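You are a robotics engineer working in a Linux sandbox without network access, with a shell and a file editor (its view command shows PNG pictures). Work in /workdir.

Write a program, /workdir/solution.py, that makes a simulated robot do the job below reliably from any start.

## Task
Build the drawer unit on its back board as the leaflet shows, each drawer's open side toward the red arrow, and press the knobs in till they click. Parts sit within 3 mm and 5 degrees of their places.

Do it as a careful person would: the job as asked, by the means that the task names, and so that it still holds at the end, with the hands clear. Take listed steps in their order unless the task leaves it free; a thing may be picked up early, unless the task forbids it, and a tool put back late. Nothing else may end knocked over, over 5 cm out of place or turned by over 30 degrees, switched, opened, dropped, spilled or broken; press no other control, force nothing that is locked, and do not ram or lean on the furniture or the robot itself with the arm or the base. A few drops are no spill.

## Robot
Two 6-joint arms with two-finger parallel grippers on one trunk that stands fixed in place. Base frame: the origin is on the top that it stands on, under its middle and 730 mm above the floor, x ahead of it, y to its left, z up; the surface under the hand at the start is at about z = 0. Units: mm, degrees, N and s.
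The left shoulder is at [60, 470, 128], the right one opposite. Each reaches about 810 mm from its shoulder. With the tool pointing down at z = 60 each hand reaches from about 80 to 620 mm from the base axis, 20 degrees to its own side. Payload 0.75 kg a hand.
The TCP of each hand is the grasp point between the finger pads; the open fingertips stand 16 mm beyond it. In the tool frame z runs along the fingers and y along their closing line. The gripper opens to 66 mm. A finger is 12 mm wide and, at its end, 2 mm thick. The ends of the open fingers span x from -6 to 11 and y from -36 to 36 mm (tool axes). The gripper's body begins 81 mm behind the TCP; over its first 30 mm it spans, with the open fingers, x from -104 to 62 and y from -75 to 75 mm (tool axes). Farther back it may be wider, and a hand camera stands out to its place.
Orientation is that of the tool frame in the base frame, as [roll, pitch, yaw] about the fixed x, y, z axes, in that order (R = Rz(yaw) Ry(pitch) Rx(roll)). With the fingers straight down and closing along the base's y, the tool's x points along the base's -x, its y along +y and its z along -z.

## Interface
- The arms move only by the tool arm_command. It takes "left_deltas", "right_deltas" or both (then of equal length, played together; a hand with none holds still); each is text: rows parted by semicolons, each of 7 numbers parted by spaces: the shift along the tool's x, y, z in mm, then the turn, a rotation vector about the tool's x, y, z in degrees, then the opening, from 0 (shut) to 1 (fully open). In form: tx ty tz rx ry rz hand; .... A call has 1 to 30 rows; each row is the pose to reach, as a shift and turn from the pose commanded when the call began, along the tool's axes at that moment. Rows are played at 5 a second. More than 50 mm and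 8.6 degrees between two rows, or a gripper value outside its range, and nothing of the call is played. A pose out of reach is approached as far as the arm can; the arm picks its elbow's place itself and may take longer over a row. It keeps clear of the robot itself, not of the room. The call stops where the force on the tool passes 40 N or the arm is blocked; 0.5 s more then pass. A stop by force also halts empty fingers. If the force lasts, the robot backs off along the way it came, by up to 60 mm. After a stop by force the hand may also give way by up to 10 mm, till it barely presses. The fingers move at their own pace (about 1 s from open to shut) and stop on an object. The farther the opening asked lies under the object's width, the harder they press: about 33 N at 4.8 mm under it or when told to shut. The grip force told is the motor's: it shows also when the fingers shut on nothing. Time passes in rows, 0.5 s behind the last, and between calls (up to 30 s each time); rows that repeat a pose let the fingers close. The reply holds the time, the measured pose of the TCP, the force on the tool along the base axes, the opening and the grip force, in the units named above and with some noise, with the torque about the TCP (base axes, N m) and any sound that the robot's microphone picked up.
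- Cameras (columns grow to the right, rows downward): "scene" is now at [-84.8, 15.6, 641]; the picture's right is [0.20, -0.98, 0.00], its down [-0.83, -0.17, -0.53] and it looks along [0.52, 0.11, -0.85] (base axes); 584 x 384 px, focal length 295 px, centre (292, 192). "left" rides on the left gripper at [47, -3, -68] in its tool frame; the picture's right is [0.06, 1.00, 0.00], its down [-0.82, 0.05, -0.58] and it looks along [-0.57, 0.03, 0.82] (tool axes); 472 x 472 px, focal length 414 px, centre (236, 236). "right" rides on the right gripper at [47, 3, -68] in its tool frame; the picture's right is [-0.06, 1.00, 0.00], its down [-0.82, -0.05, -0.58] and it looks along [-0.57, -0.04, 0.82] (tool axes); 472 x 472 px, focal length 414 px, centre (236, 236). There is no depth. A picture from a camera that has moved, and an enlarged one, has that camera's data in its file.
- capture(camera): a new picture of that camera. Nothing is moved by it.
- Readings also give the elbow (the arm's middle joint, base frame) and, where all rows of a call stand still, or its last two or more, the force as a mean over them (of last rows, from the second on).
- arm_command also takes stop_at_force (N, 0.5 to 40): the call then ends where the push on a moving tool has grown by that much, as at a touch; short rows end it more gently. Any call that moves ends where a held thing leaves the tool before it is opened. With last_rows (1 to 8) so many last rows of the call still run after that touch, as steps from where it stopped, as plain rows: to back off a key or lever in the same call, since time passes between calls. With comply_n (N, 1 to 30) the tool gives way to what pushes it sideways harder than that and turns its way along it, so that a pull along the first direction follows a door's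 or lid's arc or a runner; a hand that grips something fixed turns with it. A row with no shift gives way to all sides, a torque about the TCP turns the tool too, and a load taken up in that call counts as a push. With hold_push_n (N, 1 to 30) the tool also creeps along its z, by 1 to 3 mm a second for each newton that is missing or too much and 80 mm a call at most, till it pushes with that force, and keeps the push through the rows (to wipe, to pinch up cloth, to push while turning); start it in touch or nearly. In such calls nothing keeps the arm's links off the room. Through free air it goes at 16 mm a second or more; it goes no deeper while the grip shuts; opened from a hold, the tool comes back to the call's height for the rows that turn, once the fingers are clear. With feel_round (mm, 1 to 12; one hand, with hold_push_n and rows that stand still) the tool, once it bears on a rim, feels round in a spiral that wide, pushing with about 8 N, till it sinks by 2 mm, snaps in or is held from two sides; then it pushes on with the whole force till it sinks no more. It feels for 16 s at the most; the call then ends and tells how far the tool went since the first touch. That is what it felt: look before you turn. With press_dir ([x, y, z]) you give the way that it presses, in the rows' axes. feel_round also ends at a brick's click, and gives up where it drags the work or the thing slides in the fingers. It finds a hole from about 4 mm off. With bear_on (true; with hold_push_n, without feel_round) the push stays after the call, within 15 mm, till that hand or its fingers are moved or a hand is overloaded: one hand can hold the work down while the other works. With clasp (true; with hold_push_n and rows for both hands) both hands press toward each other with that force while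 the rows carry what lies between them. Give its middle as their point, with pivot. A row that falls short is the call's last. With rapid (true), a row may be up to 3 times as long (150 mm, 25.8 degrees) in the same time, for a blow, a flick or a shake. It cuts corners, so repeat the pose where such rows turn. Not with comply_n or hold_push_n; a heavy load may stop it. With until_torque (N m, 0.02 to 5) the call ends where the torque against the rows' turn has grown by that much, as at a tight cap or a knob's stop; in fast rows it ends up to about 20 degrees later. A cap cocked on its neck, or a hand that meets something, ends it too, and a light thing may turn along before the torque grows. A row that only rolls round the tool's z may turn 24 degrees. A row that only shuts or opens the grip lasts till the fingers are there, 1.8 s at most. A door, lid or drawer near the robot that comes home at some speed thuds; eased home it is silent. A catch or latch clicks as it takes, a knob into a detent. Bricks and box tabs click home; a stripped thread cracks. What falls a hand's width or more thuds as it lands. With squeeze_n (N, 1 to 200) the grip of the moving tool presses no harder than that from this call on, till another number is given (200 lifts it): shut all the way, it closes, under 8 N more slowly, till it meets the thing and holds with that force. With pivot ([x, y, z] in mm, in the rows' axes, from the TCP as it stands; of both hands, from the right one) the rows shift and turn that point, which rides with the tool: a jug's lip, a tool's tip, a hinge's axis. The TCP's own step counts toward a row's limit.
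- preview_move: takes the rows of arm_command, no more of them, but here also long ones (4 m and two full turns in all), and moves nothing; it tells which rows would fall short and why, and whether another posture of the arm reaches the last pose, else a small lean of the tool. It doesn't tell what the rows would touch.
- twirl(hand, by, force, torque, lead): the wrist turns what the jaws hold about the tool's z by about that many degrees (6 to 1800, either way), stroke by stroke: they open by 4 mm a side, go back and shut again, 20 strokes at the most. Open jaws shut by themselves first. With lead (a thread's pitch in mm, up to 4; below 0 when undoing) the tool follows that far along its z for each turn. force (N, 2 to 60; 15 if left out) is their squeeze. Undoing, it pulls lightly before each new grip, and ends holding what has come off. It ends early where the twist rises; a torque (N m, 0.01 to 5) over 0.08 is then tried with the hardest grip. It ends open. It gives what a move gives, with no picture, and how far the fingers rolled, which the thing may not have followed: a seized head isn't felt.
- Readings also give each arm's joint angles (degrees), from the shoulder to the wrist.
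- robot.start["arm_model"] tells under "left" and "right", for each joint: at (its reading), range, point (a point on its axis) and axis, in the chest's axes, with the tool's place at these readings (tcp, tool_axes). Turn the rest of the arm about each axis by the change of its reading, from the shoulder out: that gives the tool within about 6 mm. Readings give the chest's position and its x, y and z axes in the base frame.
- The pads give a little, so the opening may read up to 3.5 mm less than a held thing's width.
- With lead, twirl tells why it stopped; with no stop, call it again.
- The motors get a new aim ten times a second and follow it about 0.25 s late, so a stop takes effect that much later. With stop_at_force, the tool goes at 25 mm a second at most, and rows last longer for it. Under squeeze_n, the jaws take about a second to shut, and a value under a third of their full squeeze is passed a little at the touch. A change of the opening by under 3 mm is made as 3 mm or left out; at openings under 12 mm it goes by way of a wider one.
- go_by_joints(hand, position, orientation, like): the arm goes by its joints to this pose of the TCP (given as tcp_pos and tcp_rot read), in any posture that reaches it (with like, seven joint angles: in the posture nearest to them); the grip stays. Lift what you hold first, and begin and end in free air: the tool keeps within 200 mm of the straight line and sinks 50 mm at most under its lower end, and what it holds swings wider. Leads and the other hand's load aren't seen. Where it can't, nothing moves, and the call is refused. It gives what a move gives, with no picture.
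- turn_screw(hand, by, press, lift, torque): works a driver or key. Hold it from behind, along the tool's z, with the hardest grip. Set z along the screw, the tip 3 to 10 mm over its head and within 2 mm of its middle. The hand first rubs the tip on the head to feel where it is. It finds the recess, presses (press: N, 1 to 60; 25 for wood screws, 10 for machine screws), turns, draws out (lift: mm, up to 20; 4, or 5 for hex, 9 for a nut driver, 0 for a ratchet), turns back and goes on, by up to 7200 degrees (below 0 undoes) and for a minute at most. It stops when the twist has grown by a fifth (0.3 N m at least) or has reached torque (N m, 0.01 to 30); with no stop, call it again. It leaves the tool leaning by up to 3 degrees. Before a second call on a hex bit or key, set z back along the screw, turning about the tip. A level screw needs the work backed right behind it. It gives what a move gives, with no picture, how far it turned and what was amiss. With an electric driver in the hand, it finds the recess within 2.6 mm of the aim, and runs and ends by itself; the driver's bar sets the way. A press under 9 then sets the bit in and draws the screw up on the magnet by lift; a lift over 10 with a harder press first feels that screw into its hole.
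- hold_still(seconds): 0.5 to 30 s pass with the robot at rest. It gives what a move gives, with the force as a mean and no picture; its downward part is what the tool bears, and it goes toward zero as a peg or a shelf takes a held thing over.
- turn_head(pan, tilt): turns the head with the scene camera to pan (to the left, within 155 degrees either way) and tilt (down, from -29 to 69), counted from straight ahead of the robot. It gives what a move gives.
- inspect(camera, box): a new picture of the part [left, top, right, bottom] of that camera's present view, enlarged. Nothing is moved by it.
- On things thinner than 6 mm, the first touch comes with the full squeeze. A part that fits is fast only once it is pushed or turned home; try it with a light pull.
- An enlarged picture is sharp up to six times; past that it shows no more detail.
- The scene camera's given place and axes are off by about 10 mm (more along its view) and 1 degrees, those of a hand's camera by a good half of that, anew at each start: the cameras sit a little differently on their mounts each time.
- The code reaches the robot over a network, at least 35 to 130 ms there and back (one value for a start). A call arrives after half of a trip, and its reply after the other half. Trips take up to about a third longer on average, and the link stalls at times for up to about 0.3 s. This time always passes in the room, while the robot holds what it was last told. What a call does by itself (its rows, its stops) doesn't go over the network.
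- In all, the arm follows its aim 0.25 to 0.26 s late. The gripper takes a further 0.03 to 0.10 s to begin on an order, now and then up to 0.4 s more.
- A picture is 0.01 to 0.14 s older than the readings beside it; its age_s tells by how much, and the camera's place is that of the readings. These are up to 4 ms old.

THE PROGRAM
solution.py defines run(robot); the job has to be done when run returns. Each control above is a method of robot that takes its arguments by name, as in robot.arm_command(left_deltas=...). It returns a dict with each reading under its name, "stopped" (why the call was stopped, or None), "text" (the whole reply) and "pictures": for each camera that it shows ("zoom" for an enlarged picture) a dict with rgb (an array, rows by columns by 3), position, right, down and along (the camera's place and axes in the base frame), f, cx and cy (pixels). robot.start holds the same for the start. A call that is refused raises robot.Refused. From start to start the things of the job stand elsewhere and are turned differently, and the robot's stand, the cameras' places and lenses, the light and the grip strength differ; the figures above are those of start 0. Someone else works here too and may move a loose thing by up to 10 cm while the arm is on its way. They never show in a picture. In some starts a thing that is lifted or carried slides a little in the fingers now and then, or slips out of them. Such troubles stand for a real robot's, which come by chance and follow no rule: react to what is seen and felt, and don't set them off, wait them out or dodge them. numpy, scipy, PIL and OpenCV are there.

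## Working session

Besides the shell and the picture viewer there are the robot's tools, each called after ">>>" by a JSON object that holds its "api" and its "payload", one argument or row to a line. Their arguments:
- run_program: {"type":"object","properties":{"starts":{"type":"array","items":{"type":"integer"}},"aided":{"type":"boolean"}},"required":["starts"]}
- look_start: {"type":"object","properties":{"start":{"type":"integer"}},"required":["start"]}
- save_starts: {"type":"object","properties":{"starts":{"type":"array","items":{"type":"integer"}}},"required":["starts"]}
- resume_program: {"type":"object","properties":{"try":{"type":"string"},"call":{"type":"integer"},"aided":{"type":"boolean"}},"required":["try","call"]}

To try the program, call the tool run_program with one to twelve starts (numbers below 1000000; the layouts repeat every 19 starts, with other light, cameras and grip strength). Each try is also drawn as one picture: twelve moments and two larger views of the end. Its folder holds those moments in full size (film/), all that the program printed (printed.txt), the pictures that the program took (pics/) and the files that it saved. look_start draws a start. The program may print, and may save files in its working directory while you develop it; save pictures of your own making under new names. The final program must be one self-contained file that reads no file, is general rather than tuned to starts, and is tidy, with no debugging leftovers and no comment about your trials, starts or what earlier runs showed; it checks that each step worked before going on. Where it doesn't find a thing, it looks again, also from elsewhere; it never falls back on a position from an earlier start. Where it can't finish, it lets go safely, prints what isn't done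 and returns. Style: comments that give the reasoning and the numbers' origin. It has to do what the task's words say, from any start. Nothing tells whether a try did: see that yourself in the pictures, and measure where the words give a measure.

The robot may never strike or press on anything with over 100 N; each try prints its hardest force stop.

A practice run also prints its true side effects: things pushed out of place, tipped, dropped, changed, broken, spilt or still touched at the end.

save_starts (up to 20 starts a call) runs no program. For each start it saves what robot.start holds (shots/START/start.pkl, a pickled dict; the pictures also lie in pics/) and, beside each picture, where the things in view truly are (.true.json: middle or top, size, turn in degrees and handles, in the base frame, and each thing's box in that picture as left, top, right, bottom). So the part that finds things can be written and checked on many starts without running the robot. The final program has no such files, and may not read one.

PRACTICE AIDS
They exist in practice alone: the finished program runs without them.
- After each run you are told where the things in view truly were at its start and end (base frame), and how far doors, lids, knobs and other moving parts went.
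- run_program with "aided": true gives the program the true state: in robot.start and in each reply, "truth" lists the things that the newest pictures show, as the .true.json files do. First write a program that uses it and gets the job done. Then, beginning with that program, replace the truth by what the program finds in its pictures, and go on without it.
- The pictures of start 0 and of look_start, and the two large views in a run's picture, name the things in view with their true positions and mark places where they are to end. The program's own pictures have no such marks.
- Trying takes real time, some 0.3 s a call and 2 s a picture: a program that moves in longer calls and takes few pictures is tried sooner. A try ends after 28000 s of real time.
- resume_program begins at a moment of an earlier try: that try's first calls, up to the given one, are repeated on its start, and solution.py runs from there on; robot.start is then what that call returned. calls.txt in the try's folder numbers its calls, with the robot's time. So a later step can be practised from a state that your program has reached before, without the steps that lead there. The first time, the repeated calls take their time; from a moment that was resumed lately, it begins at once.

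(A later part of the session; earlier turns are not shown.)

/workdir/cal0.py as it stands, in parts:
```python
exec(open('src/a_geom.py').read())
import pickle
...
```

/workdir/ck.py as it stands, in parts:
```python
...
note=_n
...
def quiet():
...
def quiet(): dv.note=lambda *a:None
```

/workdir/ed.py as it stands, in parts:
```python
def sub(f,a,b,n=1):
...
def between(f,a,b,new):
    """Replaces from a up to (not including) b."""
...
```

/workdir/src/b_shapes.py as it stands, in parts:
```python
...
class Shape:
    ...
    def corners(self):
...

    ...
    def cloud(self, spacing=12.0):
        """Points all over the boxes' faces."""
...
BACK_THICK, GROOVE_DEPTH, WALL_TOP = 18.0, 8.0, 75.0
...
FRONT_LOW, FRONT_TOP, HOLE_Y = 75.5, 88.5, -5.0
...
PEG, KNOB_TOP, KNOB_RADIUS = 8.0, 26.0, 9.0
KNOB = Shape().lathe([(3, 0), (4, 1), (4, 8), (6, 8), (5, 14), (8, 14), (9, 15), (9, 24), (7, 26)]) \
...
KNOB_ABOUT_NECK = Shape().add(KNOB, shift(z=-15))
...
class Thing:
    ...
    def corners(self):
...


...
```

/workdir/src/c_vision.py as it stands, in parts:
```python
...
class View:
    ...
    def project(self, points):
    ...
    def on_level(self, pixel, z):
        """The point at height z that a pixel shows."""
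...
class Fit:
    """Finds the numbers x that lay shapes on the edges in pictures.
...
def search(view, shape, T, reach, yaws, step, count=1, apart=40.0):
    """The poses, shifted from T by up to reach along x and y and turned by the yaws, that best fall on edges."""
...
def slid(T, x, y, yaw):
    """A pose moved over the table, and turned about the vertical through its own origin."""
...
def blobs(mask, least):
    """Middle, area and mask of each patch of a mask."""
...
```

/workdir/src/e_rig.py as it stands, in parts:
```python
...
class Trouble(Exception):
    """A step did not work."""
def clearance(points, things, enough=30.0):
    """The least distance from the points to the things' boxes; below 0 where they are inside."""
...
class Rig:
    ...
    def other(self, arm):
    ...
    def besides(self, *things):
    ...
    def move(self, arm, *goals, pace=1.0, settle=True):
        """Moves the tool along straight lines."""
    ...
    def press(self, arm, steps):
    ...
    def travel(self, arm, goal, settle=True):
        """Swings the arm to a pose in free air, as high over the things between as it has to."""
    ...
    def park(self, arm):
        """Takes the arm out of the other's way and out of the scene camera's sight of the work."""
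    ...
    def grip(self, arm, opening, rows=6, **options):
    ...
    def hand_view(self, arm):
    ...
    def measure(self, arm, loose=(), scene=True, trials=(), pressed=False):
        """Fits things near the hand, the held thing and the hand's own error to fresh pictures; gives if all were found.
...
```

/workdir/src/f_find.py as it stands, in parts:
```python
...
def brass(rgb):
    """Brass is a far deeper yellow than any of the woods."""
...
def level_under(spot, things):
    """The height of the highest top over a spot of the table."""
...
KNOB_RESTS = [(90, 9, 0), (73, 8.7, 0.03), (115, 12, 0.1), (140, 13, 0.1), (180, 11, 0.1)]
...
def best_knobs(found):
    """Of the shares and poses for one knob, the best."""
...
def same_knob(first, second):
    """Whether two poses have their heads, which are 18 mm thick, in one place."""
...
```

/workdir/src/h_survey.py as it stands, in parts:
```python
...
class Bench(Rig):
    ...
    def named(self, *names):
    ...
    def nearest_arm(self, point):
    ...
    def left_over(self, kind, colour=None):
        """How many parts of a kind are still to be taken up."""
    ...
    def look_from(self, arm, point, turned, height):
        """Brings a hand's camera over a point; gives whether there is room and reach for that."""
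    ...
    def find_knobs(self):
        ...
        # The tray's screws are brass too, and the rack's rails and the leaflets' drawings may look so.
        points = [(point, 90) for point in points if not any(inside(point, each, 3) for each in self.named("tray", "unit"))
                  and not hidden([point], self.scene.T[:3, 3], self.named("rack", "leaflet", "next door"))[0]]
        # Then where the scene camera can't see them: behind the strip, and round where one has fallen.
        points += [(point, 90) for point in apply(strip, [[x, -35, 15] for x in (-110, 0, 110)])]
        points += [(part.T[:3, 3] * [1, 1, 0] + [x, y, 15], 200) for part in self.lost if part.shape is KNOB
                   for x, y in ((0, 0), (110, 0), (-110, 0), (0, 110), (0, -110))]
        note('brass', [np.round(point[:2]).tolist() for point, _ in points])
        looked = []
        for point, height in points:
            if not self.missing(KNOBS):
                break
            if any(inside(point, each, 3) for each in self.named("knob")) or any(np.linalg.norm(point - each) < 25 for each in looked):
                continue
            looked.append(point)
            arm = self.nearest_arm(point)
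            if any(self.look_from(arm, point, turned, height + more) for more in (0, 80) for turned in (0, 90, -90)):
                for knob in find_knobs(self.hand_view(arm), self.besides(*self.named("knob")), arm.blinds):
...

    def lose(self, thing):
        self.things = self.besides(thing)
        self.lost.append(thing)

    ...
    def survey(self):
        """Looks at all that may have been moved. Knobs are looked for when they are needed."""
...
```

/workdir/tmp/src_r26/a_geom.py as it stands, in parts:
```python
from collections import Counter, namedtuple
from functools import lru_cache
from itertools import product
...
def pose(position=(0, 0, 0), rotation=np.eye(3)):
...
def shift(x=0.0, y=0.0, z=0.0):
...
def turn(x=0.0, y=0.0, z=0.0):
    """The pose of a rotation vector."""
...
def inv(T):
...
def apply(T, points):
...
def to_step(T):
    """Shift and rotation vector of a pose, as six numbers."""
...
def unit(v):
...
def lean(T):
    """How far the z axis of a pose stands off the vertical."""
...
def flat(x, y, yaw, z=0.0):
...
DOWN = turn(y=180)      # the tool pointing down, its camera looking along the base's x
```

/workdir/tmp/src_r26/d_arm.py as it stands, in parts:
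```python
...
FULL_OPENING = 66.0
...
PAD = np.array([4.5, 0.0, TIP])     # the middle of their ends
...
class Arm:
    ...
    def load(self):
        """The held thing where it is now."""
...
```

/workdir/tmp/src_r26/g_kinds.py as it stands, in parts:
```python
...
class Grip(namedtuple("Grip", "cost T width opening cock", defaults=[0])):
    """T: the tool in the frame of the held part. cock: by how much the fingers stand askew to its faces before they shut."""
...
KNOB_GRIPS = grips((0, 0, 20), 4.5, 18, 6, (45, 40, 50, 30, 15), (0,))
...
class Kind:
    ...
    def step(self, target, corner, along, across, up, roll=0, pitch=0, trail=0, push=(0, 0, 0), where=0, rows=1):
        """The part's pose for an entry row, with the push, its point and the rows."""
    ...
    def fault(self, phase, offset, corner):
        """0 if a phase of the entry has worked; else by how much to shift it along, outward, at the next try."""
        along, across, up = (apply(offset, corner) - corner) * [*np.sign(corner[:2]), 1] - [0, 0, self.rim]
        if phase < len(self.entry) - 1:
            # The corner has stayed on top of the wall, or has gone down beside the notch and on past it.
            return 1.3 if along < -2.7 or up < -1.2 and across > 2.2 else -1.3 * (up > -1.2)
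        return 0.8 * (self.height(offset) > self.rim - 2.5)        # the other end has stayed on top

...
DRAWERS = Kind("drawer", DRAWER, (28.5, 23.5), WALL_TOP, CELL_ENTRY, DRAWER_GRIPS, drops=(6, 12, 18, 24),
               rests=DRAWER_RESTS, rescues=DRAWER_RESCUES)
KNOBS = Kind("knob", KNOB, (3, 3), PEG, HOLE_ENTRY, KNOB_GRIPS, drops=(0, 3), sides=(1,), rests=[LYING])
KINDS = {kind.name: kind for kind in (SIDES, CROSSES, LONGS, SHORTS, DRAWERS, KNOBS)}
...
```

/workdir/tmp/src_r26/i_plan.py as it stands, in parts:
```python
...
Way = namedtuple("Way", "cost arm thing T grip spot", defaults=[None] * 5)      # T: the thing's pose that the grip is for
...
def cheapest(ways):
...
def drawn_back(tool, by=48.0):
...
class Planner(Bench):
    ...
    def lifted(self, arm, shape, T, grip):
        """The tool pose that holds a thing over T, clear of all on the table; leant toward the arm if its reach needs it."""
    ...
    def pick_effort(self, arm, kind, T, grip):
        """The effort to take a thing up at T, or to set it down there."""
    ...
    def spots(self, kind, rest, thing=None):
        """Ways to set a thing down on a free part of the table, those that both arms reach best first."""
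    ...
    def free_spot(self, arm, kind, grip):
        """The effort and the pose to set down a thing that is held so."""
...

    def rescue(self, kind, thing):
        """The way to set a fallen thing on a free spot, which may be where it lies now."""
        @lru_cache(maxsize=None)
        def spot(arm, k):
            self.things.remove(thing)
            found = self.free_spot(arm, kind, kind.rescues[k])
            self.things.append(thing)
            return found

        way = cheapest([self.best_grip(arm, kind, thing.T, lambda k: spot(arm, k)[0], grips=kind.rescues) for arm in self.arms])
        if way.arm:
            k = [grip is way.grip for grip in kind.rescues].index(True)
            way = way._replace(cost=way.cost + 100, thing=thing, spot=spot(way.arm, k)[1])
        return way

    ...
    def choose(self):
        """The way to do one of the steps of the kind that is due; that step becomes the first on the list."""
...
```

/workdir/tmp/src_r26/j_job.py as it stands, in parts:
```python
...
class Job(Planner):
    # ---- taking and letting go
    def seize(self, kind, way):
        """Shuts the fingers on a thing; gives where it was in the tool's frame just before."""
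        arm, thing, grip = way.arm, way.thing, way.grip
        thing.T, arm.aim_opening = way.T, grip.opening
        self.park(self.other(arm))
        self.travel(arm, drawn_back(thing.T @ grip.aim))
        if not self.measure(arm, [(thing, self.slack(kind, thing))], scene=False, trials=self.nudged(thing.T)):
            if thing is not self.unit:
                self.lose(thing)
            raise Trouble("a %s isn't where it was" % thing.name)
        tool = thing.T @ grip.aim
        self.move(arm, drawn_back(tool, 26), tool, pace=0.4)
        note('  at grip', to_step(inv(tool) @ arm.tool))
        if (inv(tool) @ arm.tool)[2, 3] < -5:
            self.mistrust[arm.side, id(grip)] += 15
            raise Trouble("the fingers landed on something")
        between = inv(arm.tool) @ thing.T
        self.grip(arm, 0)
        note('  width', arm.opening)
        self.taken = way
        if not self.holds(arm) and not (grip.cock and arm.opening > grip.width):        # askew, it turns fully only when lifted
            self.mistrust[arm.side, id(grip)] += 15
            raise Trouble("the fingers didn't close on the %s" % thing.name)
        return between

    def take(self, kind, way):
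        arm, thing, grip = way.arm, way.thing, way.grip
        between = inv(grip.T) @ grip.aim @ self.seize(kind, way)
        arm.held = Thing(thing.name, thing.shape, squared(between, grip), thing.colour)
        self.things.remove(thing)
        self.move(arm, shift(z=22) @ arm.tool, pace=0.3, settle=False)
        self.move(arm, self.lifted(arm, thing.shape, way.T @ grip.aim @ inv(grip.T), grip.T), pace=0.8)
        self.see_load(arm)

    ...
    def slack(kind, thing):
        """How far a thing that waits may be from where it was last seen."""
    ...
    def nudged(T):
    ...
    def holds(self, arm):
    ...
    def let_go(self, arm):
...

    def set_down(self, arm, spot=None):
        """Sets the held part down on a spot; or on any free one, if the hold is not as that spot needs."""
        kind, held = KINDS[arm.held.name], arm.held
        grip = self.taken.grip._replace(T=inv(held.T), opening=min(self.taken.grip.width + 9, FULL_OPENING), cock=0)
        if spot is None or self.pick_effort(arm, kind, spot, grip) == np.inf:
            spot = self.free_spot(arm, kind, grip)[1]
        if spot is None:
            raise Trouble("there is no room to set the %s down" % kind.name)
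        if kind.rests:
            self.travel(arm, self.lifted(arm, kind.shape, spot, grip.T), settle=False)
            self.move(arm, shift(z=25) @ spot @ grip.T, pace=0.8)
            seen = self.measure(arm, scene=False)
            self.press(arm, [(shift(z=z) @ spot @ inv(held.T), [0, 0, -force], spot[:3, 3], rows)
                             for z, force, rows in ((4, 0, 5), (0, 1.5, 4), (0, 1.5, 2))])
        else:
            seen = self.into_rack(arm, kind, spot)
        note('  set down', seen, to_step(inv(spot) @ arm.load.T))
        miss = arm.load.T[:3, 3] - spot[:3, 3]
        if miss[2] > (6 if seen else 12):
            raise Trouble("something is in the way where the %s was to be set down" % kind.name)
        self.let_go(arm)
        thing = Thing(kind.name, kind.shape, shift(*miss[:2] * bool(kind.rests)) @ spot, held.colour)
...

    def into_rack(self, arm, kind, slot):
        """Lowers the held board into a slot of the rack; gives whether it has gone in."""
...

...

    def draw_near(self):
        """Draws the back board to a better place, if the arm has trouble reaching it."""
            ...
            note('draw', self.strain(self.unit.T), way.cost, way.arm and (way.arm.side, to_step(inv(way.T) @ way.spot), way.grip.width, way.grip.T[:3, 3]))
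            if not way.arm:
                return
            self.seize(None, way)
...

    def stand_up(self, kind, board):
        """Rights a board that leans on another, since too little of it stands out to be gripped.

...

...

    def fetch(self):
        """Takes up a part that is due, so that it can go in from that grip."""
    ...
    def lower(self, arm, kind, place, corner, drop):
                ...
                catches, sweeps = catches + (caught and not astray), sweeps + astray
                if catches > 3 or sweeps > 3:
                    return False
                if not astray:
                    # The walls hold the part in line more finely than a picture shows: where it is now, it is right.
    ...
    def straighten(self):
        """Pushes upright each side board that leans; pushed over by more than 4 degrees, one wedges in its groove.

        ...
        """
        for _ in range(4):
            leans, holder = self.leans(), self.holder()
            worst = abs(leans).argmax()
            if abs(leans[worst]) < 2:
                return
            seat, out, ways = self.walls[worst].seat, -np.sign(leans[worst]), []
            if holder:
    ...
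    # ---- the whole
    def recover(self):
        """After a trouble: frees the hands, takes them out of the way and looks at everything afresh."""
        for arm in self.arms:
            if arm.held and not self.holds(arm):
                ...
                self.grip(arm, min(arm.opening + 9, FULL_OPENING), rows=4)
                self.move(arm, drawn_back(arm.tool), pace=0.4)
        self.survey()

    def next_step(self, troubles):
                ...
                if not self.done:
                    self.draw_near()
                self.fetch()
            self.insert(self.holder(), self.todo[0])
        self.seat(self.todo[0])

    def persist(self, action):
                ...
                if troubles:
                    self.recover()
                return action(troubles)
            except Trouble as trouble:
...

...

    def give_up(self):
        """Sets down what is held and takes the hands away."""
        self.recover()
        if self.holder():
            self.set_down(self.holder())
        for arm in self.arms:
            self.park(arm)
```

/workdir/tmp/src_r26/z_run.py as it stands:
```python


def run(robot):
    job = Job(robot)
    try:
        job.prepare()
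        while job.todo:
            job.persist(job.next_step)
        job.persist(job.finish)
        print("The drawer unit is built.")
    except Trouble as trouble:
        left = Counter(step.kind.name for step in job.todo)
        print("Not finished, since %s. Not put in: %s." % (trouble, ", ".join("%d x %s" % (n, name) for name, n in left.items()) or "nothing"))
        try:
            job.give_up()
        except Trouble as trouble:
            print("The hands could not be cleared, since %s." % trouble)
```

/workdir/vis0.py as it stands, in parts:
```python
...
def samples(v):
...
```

View /workdir/tmp/a.png

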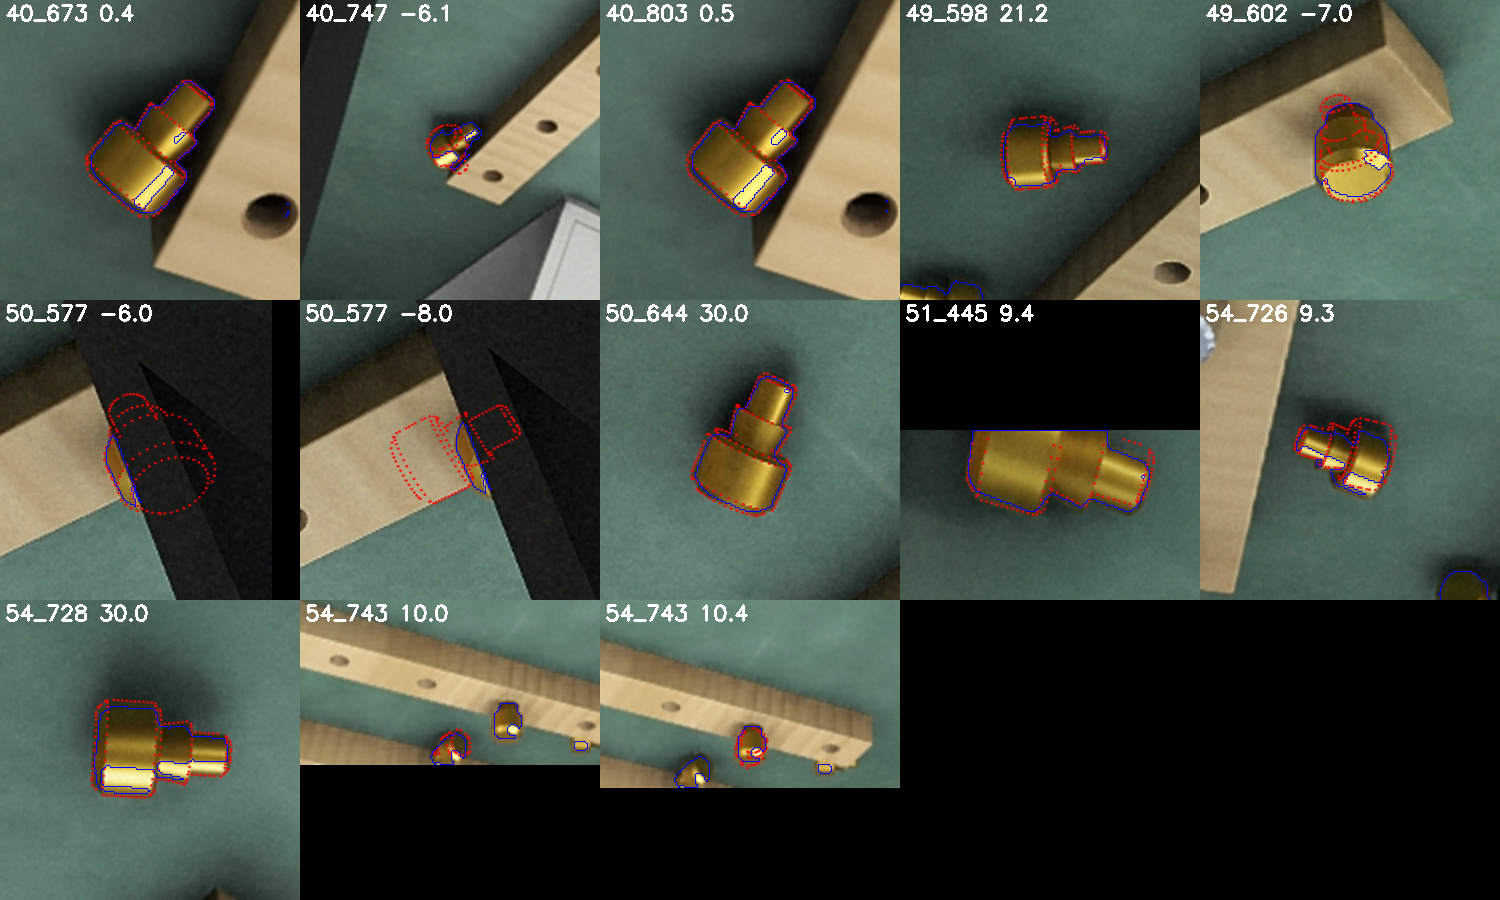

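```bash
cd /workdir; export OMP_NUM_THREADS=1 OPENBLAS_NUM_THREADS=1; python3 - <<'E'
from ed import *
between('f_find.py','def find_knobs(view, others, blinds):','def best_knobs','''def knob_silhouette(view, T):
    """The pixels that a knob covers: those of its peg, its neck and its head."""
    mask, pixels = np.zeros(view.size[::-1], np.uint8), view.project(apply(T, KNOB.samples[:, :3])).astype(np.int32)
    radii, heights = np.linalg.norm(KNOB.samples[:, :2], axis=1), KNOB.samples[:, 2]
    for part in (radii < 4.5, (radii < 6.5) & (heights >= PEG), radii > 6.5):
        cv2.fillConvexPoly(mask, cv2.convexHull(pixels[part]), 1)
    return mask


def find_knobs(view, others, blinds):
    """The shares and poses of knobs that stand in their strip's holes, or rest on the table, the strip or the unit.

    The poses that best cover a patch of brass are fitted to the edges; among edges alone, highlights would mislead.
    """
    found, pixel = [], np.linalg.norm(view.on_level(view.size / 2, 0) - view.T[:3, 3]) / view.f
    mask = cv2.morphologyEx(brass(cv2.GaussianBlur(view.rgb, (0, 0), 1.0)).astype(np.uint8), cv2.MORPH_CLOSE, np.ones((9, 9)))
    for (middle, area, patch), level in product(blobs(mask, 50 / pixel ** 2), (0, 17, BACK_THICK + FRONT_TOP)):
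        for tilt, height, doubt in KNOB_RESTS + [(0, 12, 0)] * (level == 17):
            spot, starts = view.on_level(middle, level + height), []
            if abs(level_under(spot, others) - level) > 2:
                continue
            for yaw in range(0, 360, 12) if tilt % 180 else [0]:
                T = flat(*spot[:2], yaw, level + (height if tilt else 8)) @ turn(y=-tilt)
                centre = np.argwhere(knob_silhouette(view, T @ shift(z=-15 if tilt else -7))[::2, ::2]).mean(0)[::-1] * 2
                T = shift(*spot - view.on_level(centre, spot[2])) @ T
                starts.append((knob_silhouette(view, T @ shift(z=-15))[patch].sum(), T))
''')
E
echo
```

```text
(no output)
```

```bash
cd /workdir; export OMP_NUM_THREADS=1 OPENBLAS_NUM_THREADS=1; python3 - <<'E'
from ed import *
between('f_find.py','def knob_silhouette(view, T):','def best_knobs','''def knob_silhouette(view, T):
    """The pixels that a knob covers, with its neck at T: those of its peg, its neck and its head."""
    mask, points = np.zeros(view.size[::-1], np.uint8), KNOB_ABOUT_NECK.samples[:, :3]
    pixels, radii = view.project(apply(T, points)).astype(np.int32), np.hypot(*points.T[:2])
    for part in (radii < 4.5, (radii > 4.5) & (radii < 6.5), radii > 6.5):
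        cv2.fillConvexPoly(mask, cv2.convexHull(pixels[part]), 1)
    return mask


def covering(view, patch, middle, T):
    """How well a knob covers a patch of the picture once it has been slid to its middle, and that pose."""
    moments = cv2.moments(knob_silhouette(view, T), True)
    centre = np.array([moments["m10"], moments["m01"]]) / max(moments["m00"], 1) + 0.5
    T = shift(*view.on_level(middle, T[2, 3]) - view.on_level(centre, T[2, 3])) @ T
    covered = knob_silhouette(view, T) > 0
    return np.count_nonzero(covered & patch) / np.count_nonzero(covered | patch), T


def find_knobs(view, others, blinds):
    """The shares and poses of knobs that stand in their strip's holes, or rest on the table, the strip or the unit.

    The poses that best cover a patch of brass are fitted to the edges; among edges alone, highlights would mislead.
    """
    found, pixel = [], np.linalg.norm(view.on_level(view.size / 2, 0) - view.T[:3, 3]) / view.f
    mask = cv2.morphologyEx(brass(cv2.GaussianBlur(view.rgb, (0, 0), 1.0)).astype(np.uint8), cv2.MORPH_CLOSE, np.ones((9, 9)))
    for (middle, _, patch), level in product(blobs(mask, 50 / pixel ** 2), (0, 17, BACK_THICK + FRONT_TOP)):
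        for tilt, height, doubt in KNOB_RESTS + [(0, 8, 0)] * (level == 17):
            if abs(level_under(view.on_level(middle, level + height + 5 * (tilt == 0)), others) - level) > 2:
                continue
            rest = shift(*view.on_level(middle, level + height)) @ turn(y=-tilt)
            starts = [covering(view, patch, middle, slid(rest, 0, 0, yaw)) for yaw in range(0, 360, 12 if tilt % 180 else 360)]
            for (_, start), reaches in product(sorted(starts, key=lambda start: -start[0])[:4], ((4, 2.5, 1.5), (9, 6, 4, 2.5, 1.5))):
                def place(x):
                    return view.T, slid(start, *x[:3]) @ turn(y=x[3])

                fit = Fit([(view, KNOB_ABOUT_NECK, place, others + blinds)], [8, 8, 10, 2 if tilt else 0.1], reaches)
                T = place(fit.x)[1] @ shift(z=-15)
                if fit.hits[0] > 20 and (not tilt or clearance(apply(T, KNOB.cloud()), others) > -4):
                    found.append((fit.share - doubt - 0.1 * (level > 0 and tilt > 0), T))
    return best_knobs(found)


''')
E
cp tmp/knobs_out.pkl tmp/knobs_out1.pkl; timeout 570 python3 t30.py | grep "time\|GONE\|WAS\|NEW"; python3 - <<'E'
from dv import *
a=pickle.load(open('tmp/knobs_out1.pkl','rb')); b=pickle.load(open('tmp/knobs_out.pkl','rb')); d=[]
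for (f,_,A,_),(_,_,B,_) in zip(a,b):
    for s,T in A:
        m=[(ss,TT) for ss,TT in B if same_knob(T,TT)]
        if not m: print('lost',f,s,apply(T,[0,0,20]))
        else:
            d.append(m[0][0]-s)
            if abs(d[-1])>.12: print(f,s,m[0][0],apply(T,[0,0,20]),T[:3,2]@m[0][1][:3,2])
print(np.mean(d),len(d))
E
```

```text
time 1.3946967947799547 4.924272775650024
38_600 0.97(409 -214 29|0 0) ; GONE 0.84(458 -214 30|0 0)
38_602 0.95(459 -214 29|0 0) ; GONE 0.83(359 -214 30|0 0) ; GONE 0.79(409 -214 30|0 0)
38_655 0.94(409 -214 29|0 0) ; GONE 0.81(459 -214 30|0 0)
38_659 0.88(242 -308 8|90 -165) ; 0.85(214 -268 8|90 -149) ; GONE 0.76(209 -215 30|0 0)
40_470 0.83(491 -340 9|89 54) ; 0.80(448 -309 10|73 -20) NEW
40_472 0.92(393 -356 9|89 -178) ; 0.84(448 -309 10|73 -20) NEW ; 0.79(491 -340 8|90 54) WAS 0.35(491 -340 9|90 -126)
40_474 GONE 0.76(294 -281 30|0 0)
40_480 0.77(447 -308 10|73 -19) WAS 0.39(448 -308 9|90 -124) ; GONE 0.82(293 -281 30|0 0)
40_639 0.83(448 -309 10|73 -20) NEW
40_725 0.81(448 -308 10|73 -20) NEW
40_729 0.76(447 -308 10|73 -19) NEW
40_733 0.59(447 -308 10|73 -23) WAS 0.38(445 -308 9|90 -120)
40_741 0.80(447 -309 10|73 -20) NEW
40_745 0.72(448 -308 10|72 -20) NEW
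40_747 0.63(446 -308 9|89 -9) WAS 0.36(445 -309 9|90 -130)
40_755 0.80(448 -309 10|73 -20) NEW
40_769 0.80(448 -309 10|73 -20) NEW
40_773 0.67(448 -308 10|72 -19) NEW
40_775 0.65(446 -307 10|73 -15) NEW
40_777 0.57(445 -310 10|73 -29) WAS 0.44(435 -302 9|90 79)
40_789 0.76(448 -309 10|73 -20) NEW
40_793 0.77(447 -308 10|72 -20) NEW
40_795 0.68(446 -308 10|73 -18) WAS 0.39(446 -307 9|90 -128)
49_602 0.94(201 -202 29|0 0) ; 0.74(167 -272 9|89 123) ; GONE 0.54(214 -178 10|70 74)
50_577 0.88(252 -170 9|89 51) ; 0.84(195 -204 9|89 -71) ; GONE 0.85(205 -106 30|0 0) ; GONE 0.48(222 -94 9|90 0)
50_624 0.86(148 -103 10|70 -4) NEW
50_644 0.84(444 -143 8|90 138) ; 0.83(316 -167 10|70 20) ; 0.62(408 -185 8|90 173) WAS 0.73(408 -184 9|90 156)
54_615 0.96(405 -309 29|0 0) ; 0.89(467 -340 8|90 -156) NEW
54_617 0.88(467 -338 8|90 -155) ; 0.83(401 -386 9|88 71) ; GONE 0.82(405 -307 30|0 0)
54_621 0.74(403 -309 29|0 0) ; GONE 0.76(204 -307 30|0 0)
54_623 0.94(204 -306 29|0 0) ; 0.59(166 -362 9|89 -57) ; GONE 0.56(266 -392 9|90 -77)
54_722 0.95(405 -309 29|0 0) ; 0.91(466 -340 8|90 -156) NEW
54_724 0.87(401 -387 9|88 71) NEW ; 0.80(467 -339 8|90 -155) ; GONE 0.79(405 -308 30|0 0)
54_726 0.93(405 -307 29|0 0) ; 0.87(267 -391 8|90 -77) ; 0.80(466 -338 8|90 -156) ; 0.64(400 -386 9|89 68) WAS 0.38(396 -385 9|90 84)
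54_728 0.71(166 -361 9|89 -57) ; GONE 0.56(265 -392 9|90 -77)
54_732 0.93(405 -308 29|0 0) ; 0.92(467 -339 8|90 -155) ; GONE 0.62(401 -387 9|90 72)
54_743 0.97(405 -307 29|0 0) ; 0.77(268 -388 9|89 86) ; GONE 0.53(402 -384 9|90 75) ; GONE 0.45(419 -342 9|90 107)
lost tmp/knobs/026_start38_600.pkl 0.9879518072289156 [ 458.83 -214.15   30.  ]
lost tmp/knobs/026_start38_602.pkl 0.9759036144578314 [ 359.45 -214.72   30.  ]
lost tmp/knobs/026_start38_602.pkl 0.9438202247191011 [ 409.22 -214.48   30.  ]
lost tmp/knobs/026_start38_655.pkl 0.9647058823529412 [ 459.07 -214.16   30.  ]
lost tmp/knobs/026_start38_659.pkl 0.9101123595505618 [ 209.78 -215.77   30.  ]
lost tmp/knobs/026_start40_474.pkl 0.9139784946236559 [ 294.37 -281.46   30.  ]
lost tmp/knobs/026_start40_480.pkl 0.967741935483871 [ 293.94 -281.32   30.  ]
tmp/knobs/026_start49_596.pkl 0.5714285714285714 0.7127659574468085 [ 465.86 -235.84    8.94] 0.9986901436161028
tmp/knobs/026_start49_602.pkl 0.5934959349593496 0.7377049180327869 [ 166.15 -273.78    9.03] 0.9990889215781356
tmp/knobs/026_start50_575.pkl 0.7064220183486238 0.8620689655172413 [ 408.29 -185.81    9.03] 0.99977721016342
tmp/knobs/026_start50_644.pkl 0.8857142857142857 0.6176470588235294 [ 408.67 -184.93    8.98] 0.9550029379648352
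lost tmp/knobs/026_start54_617.pkl 0.9705882352941176 [ 405.58 -307.87   30.  ]
tmp/knobs/026_start54_617.pkl 0.5736434108527132 0.8283582089552238 [ 400.16 -386.63    9.07] 0.9987554591391699
lost tmp/knobs/026_start54_621.pkl 0.9111111111111111 [ 204.83 -307.19   30.  ]
lost tmp/knobs/026_start54_623.pkl 0.7428571428571429 [ 265.38 -392.97    9.01]
lost tmp/knobs/026_start54_724.pkl 0.9583333333333334 [ 405.72 -308.22   30.  ]
tmp/knobs/026_start54_726.pkl 0.7142857142857143 0.8717948717948718 [ 267.3  -391.98    9.02] 0.9997525962002461
lost tmp/knobs/026_start54_728.pkl 0.7111111111111111 [ 265.52 -392.73    8.98]
lost tmp/knobs/026_start54_732.pkl 0.8852459016393442 [ 401.56 -387.52    9.01]
tmp/knobs/026_start54_743.pkl 0.6041463414634146 0.7666666666666667 [ 268.51 -388.4    10.19] -0.931381029284579
0.014285461139305096 134
```

```bash
cd /workdir; export OMP_NUM_THREADS=1 OPENBLAS_NUM_THREADS=1; python3 - <<'E'
from ed import *
between('f_find.py','def find_knobs(view, others, blinds):','def best_knobs','''def find_knobs(view, others, blinds):
    """The shares and poses of knobs that stand in their strip's holes, or rest on the table, the strip or the unit.

    The fits start from the poses that best cover a patch of brass, since among edges a highlight may mislead;
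    and from those that best fall on edges, since a patch may be part of a knob or two of them.
    """
    found, pixel = [], np.linalg.norm(view.on_level(view.size / 2, 0) - view.T[:3, 3]) / view.f
    mask = cv2.morphologyEx(brass(cv2.GaussianBlur(view.rgb, (0, 0), 1.0)).astype(np.uint8), cv2.MORPH_CLOSE, np.ones((9, 9)))
    view.heed = cv2.dilate(mask, np.ones((1 + 2 * round(2.5 / pixel),) * 2))
    for (middle, area, patch), level in product(blobs(mask, 50 / pixel ** 2), (0, 17, BACK_THICK + FRONT_TOP)):
        for tilt, height, doubt in KNOB_RESTS + [(0, 8, 0)] * (level == 17):
            spot, yaws = view.on_level(middle, level + height + 5 * (tilt == 0)), range(0, 360, 12 if tilt % 180 else 360)
            if abs(level_under(spot, others) - level) > (2 if tilt else 18):
                continue
            rest = shift(*spot[:2], level + height) @ turn(y=-tilt)
            covers = sorted((covering(view, patch, middle, slid(rest, 0, 0, yaw)) for yaw in yaws), key=lambda cover: -cover[0])
            starts = search(view, KNOB_ABOUT_NECK, rest, [np.sqrt(area) * pixel * 0.6 + 4] * 2, yaws, 1.5, count=3, apart=4)
            for start, reaches in product(starts + [T for _, T in covers[:3]], ((4, 2.5, 1.5), (9, 6, 4, 2.5, 1.5))):
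                def place(x):
                    return view.T, slid(start, *x[:3]) @ turn(y=x[3])

                fit = Fit([(view, KNOB_ABOUT_NECK, place, others + blinds)], [8, 8, 10, 2 if tilt else 0.1], reaches)
                T = place(fit.x)[1] @ shift(z=-15)
                if fit.hits[0] > 20 and (clearance(apply(T, KNOB.cloud()), others) > -4 if tilt else level_under(T[:3, 3], others) == 17):
                    found.append((fit.share - doubt - 0.1 * (level > 0 and tilt > 0), T))
    return best_knobs(found)


''')
E
timeout 570 python3 t30.py | grep "time\|GONE\|WAS"; python3 - <<'E'
from dv import *
a=pickle.load(open('tmp/knobs_out1.pkl','rb')); b=pickle.load(open('tmp/knobs_out.pkl','rb')); d=[]
for (f,_,A,_),(_,_,B,_) in zip(a,b):
    for s,T in A:
        m=[(ss,TT) for ss,TT in B if same_knob(T,TT)]
        if not m: print('lost',f,s,apply(T,[0,0,20]))
        else:
            d.append(m[0][0]-s)
            if d[-1]<-.1 or T[:3,2]@m[0][1][:3,2]<.95: print(f,s,m[0][0],apply(T,[0,0,20]),T[:3,2]@m[0][1][:3,2])
    for s,T in B:
        if not any(same_knob(T,TT) for ss,TT in A): print('new',f[19:],'%.2f'%s,apply(T,[0,0,20]),T[:3,2])
print(np.mean(d),len(d))
E
```

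```text
time 3.5392682299149776 13.144019603729248
40_472 0.92(393 -356 9|89 -178) ; 0.84(448 -309 10|73 -20) NEW ; 0.79(491 -340 8|90 54) WAS 0.35(491 -340 9|90 -126)
40_480 0.97(293 -281 29|0 0) ; 0.77(447 -308 10|73 -19) WAS 0.39(448 -308 9|90 -124)
40_733 0.59(447 -308 10|73 -23) WAS 0.38(445 -308 9|90 -120)
40_747 0.63(446 -308 9|89 -9) WAS 0.36(445 -309 9|90 -130)
40_777 0.57(445 -310 10|73 -29) WAS 0.44(435 -302 9|90 79)
40_795 0.68(446 -308 10|73 -18) WAS 0.39(446 -307 9|90 -128)
49_602 0.99(201 -202 29|0 0) ; 0.74(167 -272 9|89 123) ; GONE 0.54(214 -178 10|70 74)
50_577 0.88(252 -170 9|89 51) ; 0.85(195 -204 9|89 -71) ; GONE 0.85(205 -106 30|0 0) ; GONE 0.48(222 -94 9|90 0)
54_726 0.94(405 -307 29|0 0) ; 0.87(267 -391 8|90 -77) ; 0.81(464 -339 9|88 -156) ; 0.64(400 -386 9|89 68) WAS 0.38(396 -385 9|90 84)
54_743 0.94(406 -307 29|0 0) ; 0.77(268 -388 9|89 86) ; GONE 0.53(402 -384 9|90 75) ; GONE 0.45(419 -342 9|90 107)
new 40_472.pkl 0.84 [ 448.16 -309.17   10.11] [ 0.9  -0.33  0.28]
new 40_673.pkl 0.81 [ 448.36 -309.06   10.12] [ 0.9  -0.33  0.28]
new 40_731.pkl 0.57 [ 442.24 -310.36    9.  ] [-0.92 -0.4   0.  ]
tmp/knobs/026_start40_733.pkl 0.5609090909090909 0.5926415094339622 [ 447.95 -304.8    10.14] 0.9473410511646634
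new 40_741.pkl 0.80 [ 447.99 -309.07   10.12] [ 0.9  -0.33  0.28]
new 40_747.pkl 0.63 [ 446.33 -308.56    9.01] [ 0.99 -0.16  0.  ]
new 40_755.pkl 0.80 [ 448.36 -309.05   10.12] [ 0.9  -0.33  0.28]
new 40_769.pkl 0.80 [ 448.16 -309.17   10.14] [ 0.9  -0.33  0.29]
tmp/knobs/026_start40_777.pkl 0.5513953488372093 0.5661538461538461 [ 447.66 -304.87   10.16] 0.9199628763890649
new 40_803.pkl 0.83 [ 448.33 -309.25   10.13] [ 0.9  -0.33  0.29]
new 49_598.pkl 0.72 [ 389.4  -252.78    9.04] [ 0.67 -0.74  0.01]
new 50_644.pkl 0.83 [ 316.   -167.92   10.33] [0.89 0.33 0.33]
new 51_445.pkl 0.88 [ 310.39 -287.77    9.  ] [ 0.21 -0.98  0.  ]
new 54_726.pkl 0.64 [ 400.55 -386.49    9.04] [0.37 0.93 0.01]
new 54_728.pkl 0.73 [ 166.58 -361.77    8.99] [ 0.54 -0.84 -0.  ]
tmp/knobs/026_start54_743.pkl 0.6041463414634146 0.7666666666666667 [ 268.51 -388.4    10.19] -0.931381029284579
0.018370038795022643 147
```

```bash
cd /workdir; export OMP_NUM_THREADS=1 OPENBLAS_NUM_THREADS=1; python3 - <<'E'
from ed import *
between('h_survey.py','        looked = []\n','    def lose(self, thing):','''        found, looked, wanted = [], [], self.left_over(KNOBS)
        turns = np.roll((0, 90, -90), len(self.lost))       # after a loss, from another side than before
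        for point, height in points:
            sure = [apply(T, [0, 0, 15]) for share, T in found if share > 0.68]
            if len(sure) < wanted and all(np.linalg.norm(point - each) > 20 for each in sure + looked):
                looked.append(point)
                arm = self.nearest_arm(point)
                if any(self.look_from(arm, point, turned, height + more) for more in (0, 80) for turned in turns):
                    found = best_knobs(found + find_knobs(self.hand_view(arm), self.things, arm.blinds))
        for share, T in found[:wanted]:
            note('  knob', T[:3, 3], T[:3, 2], share)
            self.things.append(Thing("knob", KNOB, T))

''')
sub('g_kinds.py',"self.height(offset) > self.rim - 2.5)","self.height(offset) > self.rim - min(4, 0.3 * self.rim))")
sub('j_job.py','''                if catches > 3 or sweeps > 3:
                    return False
''','''                # Between the walls a part can't be this far off: then one end of it is on top of something.
                if catches > 3 or sweeps > 3 or (abs(step[[0, 1, 4]]) > (4.5, 3, 4)).any():
                    return False
''')
E
cat > t32.py <<'E'
from ck import *
import multiprocessing as mp
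quiet()
def cases(job,rng,n):
    strip=job.named('strip')[0].T; out=[]
    while len(out)<n:
        tilt=rng.choice([90,73]); T=strip@flat(rng.uniform(-165,165),rng.uniform(-104,-16),rng.uniform(0,360),9 if tilt==90 else 8.7)@turn(y=-tilt)@shift(z=-15)
        c=clearance(apply(T,KNOB.samples[:,:3]),job.things)
        if 0<c<rng.choice([1.5,6]): out.append(T)
    return out
def one(a):
    run,seed=a; job=load('runs/'+run,'s12'); rng=np.random.default_rng(seed); res=[]
    job.things=job.besides(*job.named('knob'))
    for T in cases(job,rng,10):
        k=Thing('knob',KNOB,T); job.things.append(k); t=time.time()
        way=job.choose()
        fish=job.way_out(k) if hasattr(job,'way_out') else None
        res.append((way.cost,fish and fish[0])); job.things.remove(k)
        l=inv(job.named('strip')[0].T)@T
        print(run,apply(l,[0,0,20])[:2].round(),round(np.degrees(np.arctan2(l[1,2],l[0,2]))),round(lean(T)),'%.0f'%way.cost,way.grip and way.grip.width,fish and '%.0f'%fish[0],'%.0fs'%(time.time()-t),flush=True)
    return res
if __name__=='__main__':
    r=sum(mp.Pool(2).map(one,[('026_start40',1),('026_start50',2),('026_start53',3),('026_start38',4)],1),[])
    print(np.mean([x[0]<np.inf for x in r]))
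E
timeout 570 python3 t32.py
```

```text
026_start40 [124. -28.] -10 90 inf None None 1s
026_start50 [ 71. -89.] -160 90 61 26.0 None 5s
026_start50 [-33. -91.] -118 90 57 12 None 6s
026_start50 [ 29. -95.] -173 90 inf None None 1s
026_start40 [135. -28.] 139 90 65 12 None 24s
026_start50 [-126.  -30.] 150 73 71 12 None 34s
026_start40 [-85. -41.] -104 90 55 18 None 23s
026_start50 [-10. -24.] 97 90 55 12 None 6s
026_start50 [ 62. -90.] 39 73 inf None None 2s
026_start50 [122. -82.] 110 90 15 18 None 0s
026_start50 [-99. -80.] 110 73 12 18 None 1s
026_start50 [ 81. -27.] 117 90 55 12 None 6s
026_start50 [114. -84.] 107 90 13 18 None 0s
026_start40 [-147.  -35.] -121 73 55 18 None 22s
026_start40 [ 29. -25.] 82 90 65 12 None 21s
026_start40 [  4. -90.] 167 73 inf None None 1s
026_start40 [-71. -33.] -135 90 inf None None 1s
026_start40 [ 135. -107.] -71 73 69 26.0 None 34s
026_start40 [-75. -26.] 38 90 68 12 None 10s
026_start40 [-78. -94.] -163 73 inf None None 1s
026_start38 [ 58. -28.] 75 90 60 12 None 18s
026_start53 [-138.  -92.] -103 90 78 18 None 102s
026_start53 [103. -37.] -89 73 7 18 None 0s
026_start53 [ 51. -26.] 180 73 inf None None 1s
026_start53 [-147.  -26.] -60 90 inf None None 1s
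026_start38 [104. -94.] -90 90 60 12 None 21s
026_start38 [ 135. -104.] -43 90 56 26.0 None 12s
026_start38 [ 68. -91.] 3 90 59 26.0 None 13s
026_start38 [ 133. -102.] 164 90 60 12 None 18s
026_start38 [-75. -91.] -23 73 inf None None 1s
026_start38 [120. -24.] 88 90 60 12 None 17s
026_start38 [ 10. -29.] -17 90 inf None None 1s
026_start38 [138. -39.] -100 73 7 18 None 0s
026_start38 [-136.  -89.] 55 73 inf None None 1s
026_start53 [105. -93.] -36 90 71 12 None 140s
026_start53 [104. -85.] 138 90 46 18 None 19s
026_start53 [124. -30.] 61 90 66 12 None 24s
026_start53 [ 59. -37.] -93 73 4 18 None 0s
026_start53 [-151. -100.] -160 90 inf None None 1s
026_start53 [124. -23.] 94 90 66 12 None 24s
0.7
```

```bash
cd /workdir; export OMP_NUM_THREADS=1 OPENBLAS_NUM_THREADS=1; python3 - <<'E'
from ed import *
sub('i_plan.py','''    def rescue(self, kind, thing):''','''    def bare_spot(self, arm, kind, grip):
        """Where a thing that is held too far askew for its proper rests can still be lowered onto the table."""
        rests = [turn(y=tilt) @ DOWN @ inv(grip.T) for tilt in (0, 25, -25, 50, -50)]
        boxes = [apply(rest, kind.shape.corners()) for rest in rests]
        for rest, box in sorted(zip(rests, boxes), key=lambda each: np.ptp(each[1][:, 2])):
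            for spot in self.spots(kind, shift(*-box.mean(0)[:2], -box[:, 2].min()) @ rest)[:300]:
                if self.pick_effort(arm, kind, spot, grip) < 25:
                    return spot
        return None

    def way_out(self, knob):
        """The way to slide a knob that no grip fits 25 mm into the open; the jaws shut round it whichever way it lies."""
        head, best = apply(knob.T, [0, 0, 18]), Way(np.inf)
        self.things.remove(knob)
        out = max((apply(turn(z=yaw), [25, 0, 0]) for yaw in range(0, 360, 15)),
                  key=lambda out: min(clearance(head + [part * out], self.things, 60) + 20 * (1 - part) for part in (0.5, 1)))
        for yaw, tilt, aside in product(range(0, 360, 15), (0, 15, -15, 30, -30), (0, 3, -3)):
            frame = flat(*head[:2], yaw, head[2] - 5)
            across = apply(inv(frame) @ knob.T, KNOB.samples[:, :3])[:, 1]
            tool = frame @ shift(aside, (across.min() + across.max()) / 2) @ turn(y=tilt) @ DOWN @ shift(*-PAD)
            # Taken square to its axis or along it, it is least likely to turn or to spring out.
            cost = 0.1 * abs(tilt) + abs(aside) + 20 * abs(np.prod(knob.T[:2, 2] @ frame[:2, :2]))
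            grip = Grip(cost, inv(knob.T) @ tool, np.ptp(across), np.ptp(across) + 9)
            for arm in self.arms if cost < best.cost else ():
                effort = self.effort(arm, [tool, drawn_back(tool), shift(*out) @ tool], grip.opening, least_room=0)
                best = cheapest([best, Way(cost + effort, arm, knob, knob.T, grip, shift(*out) @ knob.T)])
        self.things.append(knob)
        return best

    def rescue(self, kind, thing):''')
between('j_job.py','''    def seize(self, kind, way):''','''    def take(self''','''    def close_on(self, kind, way):
        """Shuts the fingers on a thing; gives where it was in the tool's frame just before."""
        arm, thing, grip = way.arm, way.thing, way.grip
        thing.T, arm.aim_opening = way.T, grip.opening
        self.park(self.other(arm))
        self.travel(arm, drawn_back(thing.T @ grip.aim))
        if not self.measure(arm, [(thing, self.slack(kind, thing))], scene=False, trials=self.nudged(thing.T)):
            if thing is not self.unit:
                self.lose(thing)
            raise Trouble("a %s isn't where it was" % thing.name)
        tool = thing.T @ grip.aim
        self.move(arm, drawn_back(tool, 26), tool, pace=0.4)
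        note('  at grip', to_step(inv(tool) @ arm.tool))
        if (inv(tool) @ arm.tool)[2, 3] < -5:
            self.mistrust[arm.side, id(grip)] += 15
            raise Trouble("the fingers landed on something")
        between = inv(arm.tool) @ thing.T
        self.grip(arm, 0)
        note('  width', arm.opening)
        self.taken = way
        return between

    def seize(self, kind, way):
        """The same, and sees that the fingers stand as wide as the thing is. Askew, it turns fully only when lifted."""
        between = self.close_on(kind, way)
        if not self.holds(way.arm) and not (way.grip.cock and way.arm.opening > way.grip.width):
            self.mistrust[way.arm.side, id(way.grip)] += 15
            raise Trouble("the fingers didn't close on the %s" % way.thing.name)
        return between

''')
between('j_job.py','''    def set_down(self, arm, spot=None):''','''    def into_rack(''','''    def set_down(self, arm, spot=None, for_good=False):
        """Sets the held part down on a spot; or on any free one, if the hold is not as that spot needs.

        A board can't be taken up from the bare table again, so it is laid there only for good.
        """
        kind, held = KINDS[arm.held.name], arm.held
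        grip = self.taken.grip._replace(T=inv(held.T), opening=min(self.taken.grip.width + 9, FULL_OPENING), cock=0)
        if spot is None or self.pick_effort(arm, kind, spot, grip) == np.inf:
            spot = self.free_spot(arm, kind, grip)[1]
        askew = spot is None
        if askew and (kind.rests or for_good):
            spot = self.bare_spot(arm, kind, grip)
        if spot is None:
            raise Trouble("there is no room to set the %s down" % kind.name)
        if kind.rests or askew:
            self.travel(arm, self.lifted(arm, kind.shape, spot, grip.T), settle=False)
            self.move(arm, shift(z=25) @ spot @ grip.T, pace=0.8)
            seen = self.measure(arm, scene=False)
            self.press(arm, [(shift(z=z) @ spot @ inv(held.T), [0, 0, -force], spot[:3, 3], rows)
                             for z, force, rows in ((4, 0, 5), (0, 1.5, 4), (0, 1.5, 2))])
        else:
            seen = self.into_rack(arm, kind, spot)
        note('  set down', seen, askew, to_step(inv(spot) @ arm.load.T))
        miss = arm.load.T[:3, 3] - spot[:3, 3]
        if miss[2] > (6 if seen and not askew else 12):
            raise Trouble("something is in the way where the %s was to be set down" % kind.name)
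        self.let_go(arm)
        thing = Thing(kind.name, kind.shape, shift(*miss[:2] * bool(kind.rests)) @ spot, held.colour)
        self.things.append(thing)
        if not for_good and (self.taken.thing.fallen and kind is DRAWERS or askew or not seen):
            self.lose(thing)
            self.survey()

''')
sub('j_job.py','''    def stand_up(self, kind, board):''','''    def draw_out(self):
        """Slides a knob away from what it lies against; gives whether there was a way to."""
        way = cheapest([Way(np.inf)] + [self.way_out(knob) for knob in self.named("knob") if lean(knob.T) > 45])
        note('draw out', way.cost)
        if way.arm:
            self.close_on(KNOBS, way)
            self.lose(way.thing)
            self.move(way.arm, way.spot @ inv(way.T) @ way.arm.tool, pace=0.15)
            self.let_go(way.arm)
            self.find_knobs()
        return bool(way.arm)

    def stand_up(self, kind, board):''')
sub('j_job.py','''            if not way.arm:
                raise Trouble("no %s is %s"''','''            if not way.arm and kind is KNOBS and self.draw_out():
                continue
            if not way.arm:
                raise Trouble("no %s is %s"''')
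sub('j_job.py','''    def recover(self):
        """After a trouble: frees the hands, takes them out of the way and looks at everything afresh."""
''','''    def free_hands(self):
        """After a trouble: lifts what is held clear of the work, and opens a hand that holds nothing and draws it back."""
''')
sub('j_job.py','''                self.move(arm, drawn_back(arm.tool), pace=0.4)
        self.survey()
''','''                self.move(arm, drawn_back(arm.tool), pace=0.4)
''')
sub('j_job.py','''                    self.recover()
''','''                    self.free_hands()
                    self.survey()
''')
sub('j_job.py','''                    self.draw_near()
                self.fetch()
''','''                    self.draw_near()
                if len(self.done) > 4 and not troubles and max(abs(wall.lean) for wall in self.walls) > 3:
                    self.straighten()
                self.fetch()
''')
between('j_job.py','''    def give_up(self):''',None,'''    def give_up(self):
        """Sets down what is held and takes the hands away; gives whether that worked."""
        for _ in range(3):
            with suppress(Trouble):
                self.free_hands()
                if self.holder():
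                    self.set_down(self.holder(), for_good=True)
                for arm in self.arms:
                    self.park(arm)
                return True
        return False
''')
sub('a_geom.py','from functools import','from contextlib import suppress\nfrom functools import')
between('z_run.py','        try:\n            job.give_up()',None,'''        if not job.give_up():
            print("The hands could not be cleared.")
''')
sub('j_job.py','''        for _ in range(4):
            leans, holder = self.leans(), self.holder()
''','''        for _ in range(4):
            holder = self.holder()
            for arm in () if holder else self.arms:
                self.park(arm)
            leans = self.leans()
''')
E
cat > t33.py <<'E'
from t32 import *
def one(a):
    run,seed=a; job=load('runs/'+run,'s12'); rng=np.random.default_rng(seed); res=[]
    job.things=job.besides(*job.named('knob'))
    for T in cases(job,rng,12):
        k=Thing('knob',KNOB,T); job.things.append(k); t=time.time()
        w=job.way_out(k); job.things.remove(k); S=inv(job.named('strip')[0].T); l=S@T
        print(run,apply(l,[0,0,20])[:2].round(),round(np.degrees(np.arctan2(l[1,2],l[0,2]))),round(lean(T)),'%.0f'%w.cost,w.grip and ('w%.0f'%w.grip.width,round(180-lean(T@w.grip.T)),(w.spot-T)[:2,3].round()),'%.0fs'%(time.time()-t),flush=True)
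    g=KNOB_GRIPS[0]
    for sw in (0,25,40,-60):
        t=time.time(); gg=g._replace(T=shift(z=20)@turn(y=-sw)@shift(z=-20)@g.T); s=job.bare_spot(job.right,KNOBS,gg); print('bare',sw,s is not None and (s[:3,3],round(lean(s)),round(lean(s@gg.T))),'%.0fs'%(time.time()-t))
if __name__=='__main__': mp.Pool(2).map(one,[('026_start40',1),('026_start53',3)],1)
E
timeout 300 python3 t33.py
```

```text
026_start40 [124. -28.] -10 90 6 ('w27', 15, array([  0., -25.])) 0s
026_start53 [-138.  -92.] -103 90 10 ('w18', 30, array([-6., 24.])) 0s
026_start53 [103. -37.] -89 73 0 ('w18', 0, array([  0., -25.])) 0s
026_start40 [135. -28.] 139 90 9 ('w24', 0, array([  0., -25.])) 0s
026_start53 [ 51. -26.] 180 73 5 ('w28', 15, array([  0., -25.])) 0s
026_start40 [-85. -41.] -104 90 4 ('w18', 0, array([-12., -22.])) 0s
026_start40 [-147.  -35.] -121 73 3 ('w18', 15, array([  0., -25.])) 0s
026_start53 [-147.  -26.] -60 90 16 ('w28', 15, array([-12., -22.])) 1s
026_start40 [ 29. -25.] 82 90 6 ('w19', 15, array([  0., -25.])) 0s
026_start40 [  4. -90.] 167 73 6 ('w28', 15, array([ 0., 25.])) 0s
026_start53 [105. -93.] -36 90 11 ('w27', 15, array([ 0., 25.])) 0s
026_start53 [104. -85.] 138 90 10 ('w28', 15, array([ 0., 25.])) 0s
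026_start40 [-71. -33.] -135 90 10 ('w26', 0, array([  0., -25.])) 0s
026_start40 [ 135. -107.] -71 73 3 ('w28', 15, array([25.,  0.])) 0s
026_start53 [124. -30.] 61 90 8 ('w20', 15, array([  0., -25.])) 0s
026_start53 [ 59. -37.] -93 73 1 ('w18', 0, array([  0., -25.])) 0s
026_start40 [-75. -26.] 38 90 14 ('w27', 0, array([  0., -25.])) 1s
026_start53 [-151. -100.] -160 90 31 ('w28', 30, array([-22.,  12.])) 0s
026_start40 [-78. -94.] -163 73 6 ('w28', 15, array([ 0., 25.])) 0s
026_start40 [152. -30.] 62 73 0 ('w28', 0, array([  6., -24.])) 0s
026_start53 [124. -23.] 94 90 6 ('w19', 15, array([  0., -25.])) 0s
026_start40 [-149.  -95.] 167 73 10 ('w28', 30, array([-18.,  18.])) 0s
026_start53 [  4. -93.] -141 90 11 ('w27', 15, array([ 0., 25.])) 1s
026_start53 [  4. -96.] -115 90 10 ('w22', 15, array([ 0., 25.])) 0s
bare 0 (array([101.53, -20.33,  10.45]), 95, 130) 0s
bare 25 (array([102.01, -21.17,   2.67]), 70, 130) 0s
bare 40 (array([103.04, -22.94,   1.72]), 55, 130) 0s
bare -60 (array([118.37, -84.5 ,   5.57]), 80, 155) 0s
bare 0 (array([101.53, -55.33,  10.45]), 95, 130) 0s
bare 25 (array([102.01, -56.17,   2.67]), 70, 130) 0s
bare 40 (array([103.04, -57.94,   1.72]), 55, 130) 0s
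bare -60 (array([390.  , -16.74,   5.57]), 80, 155) 0s
```

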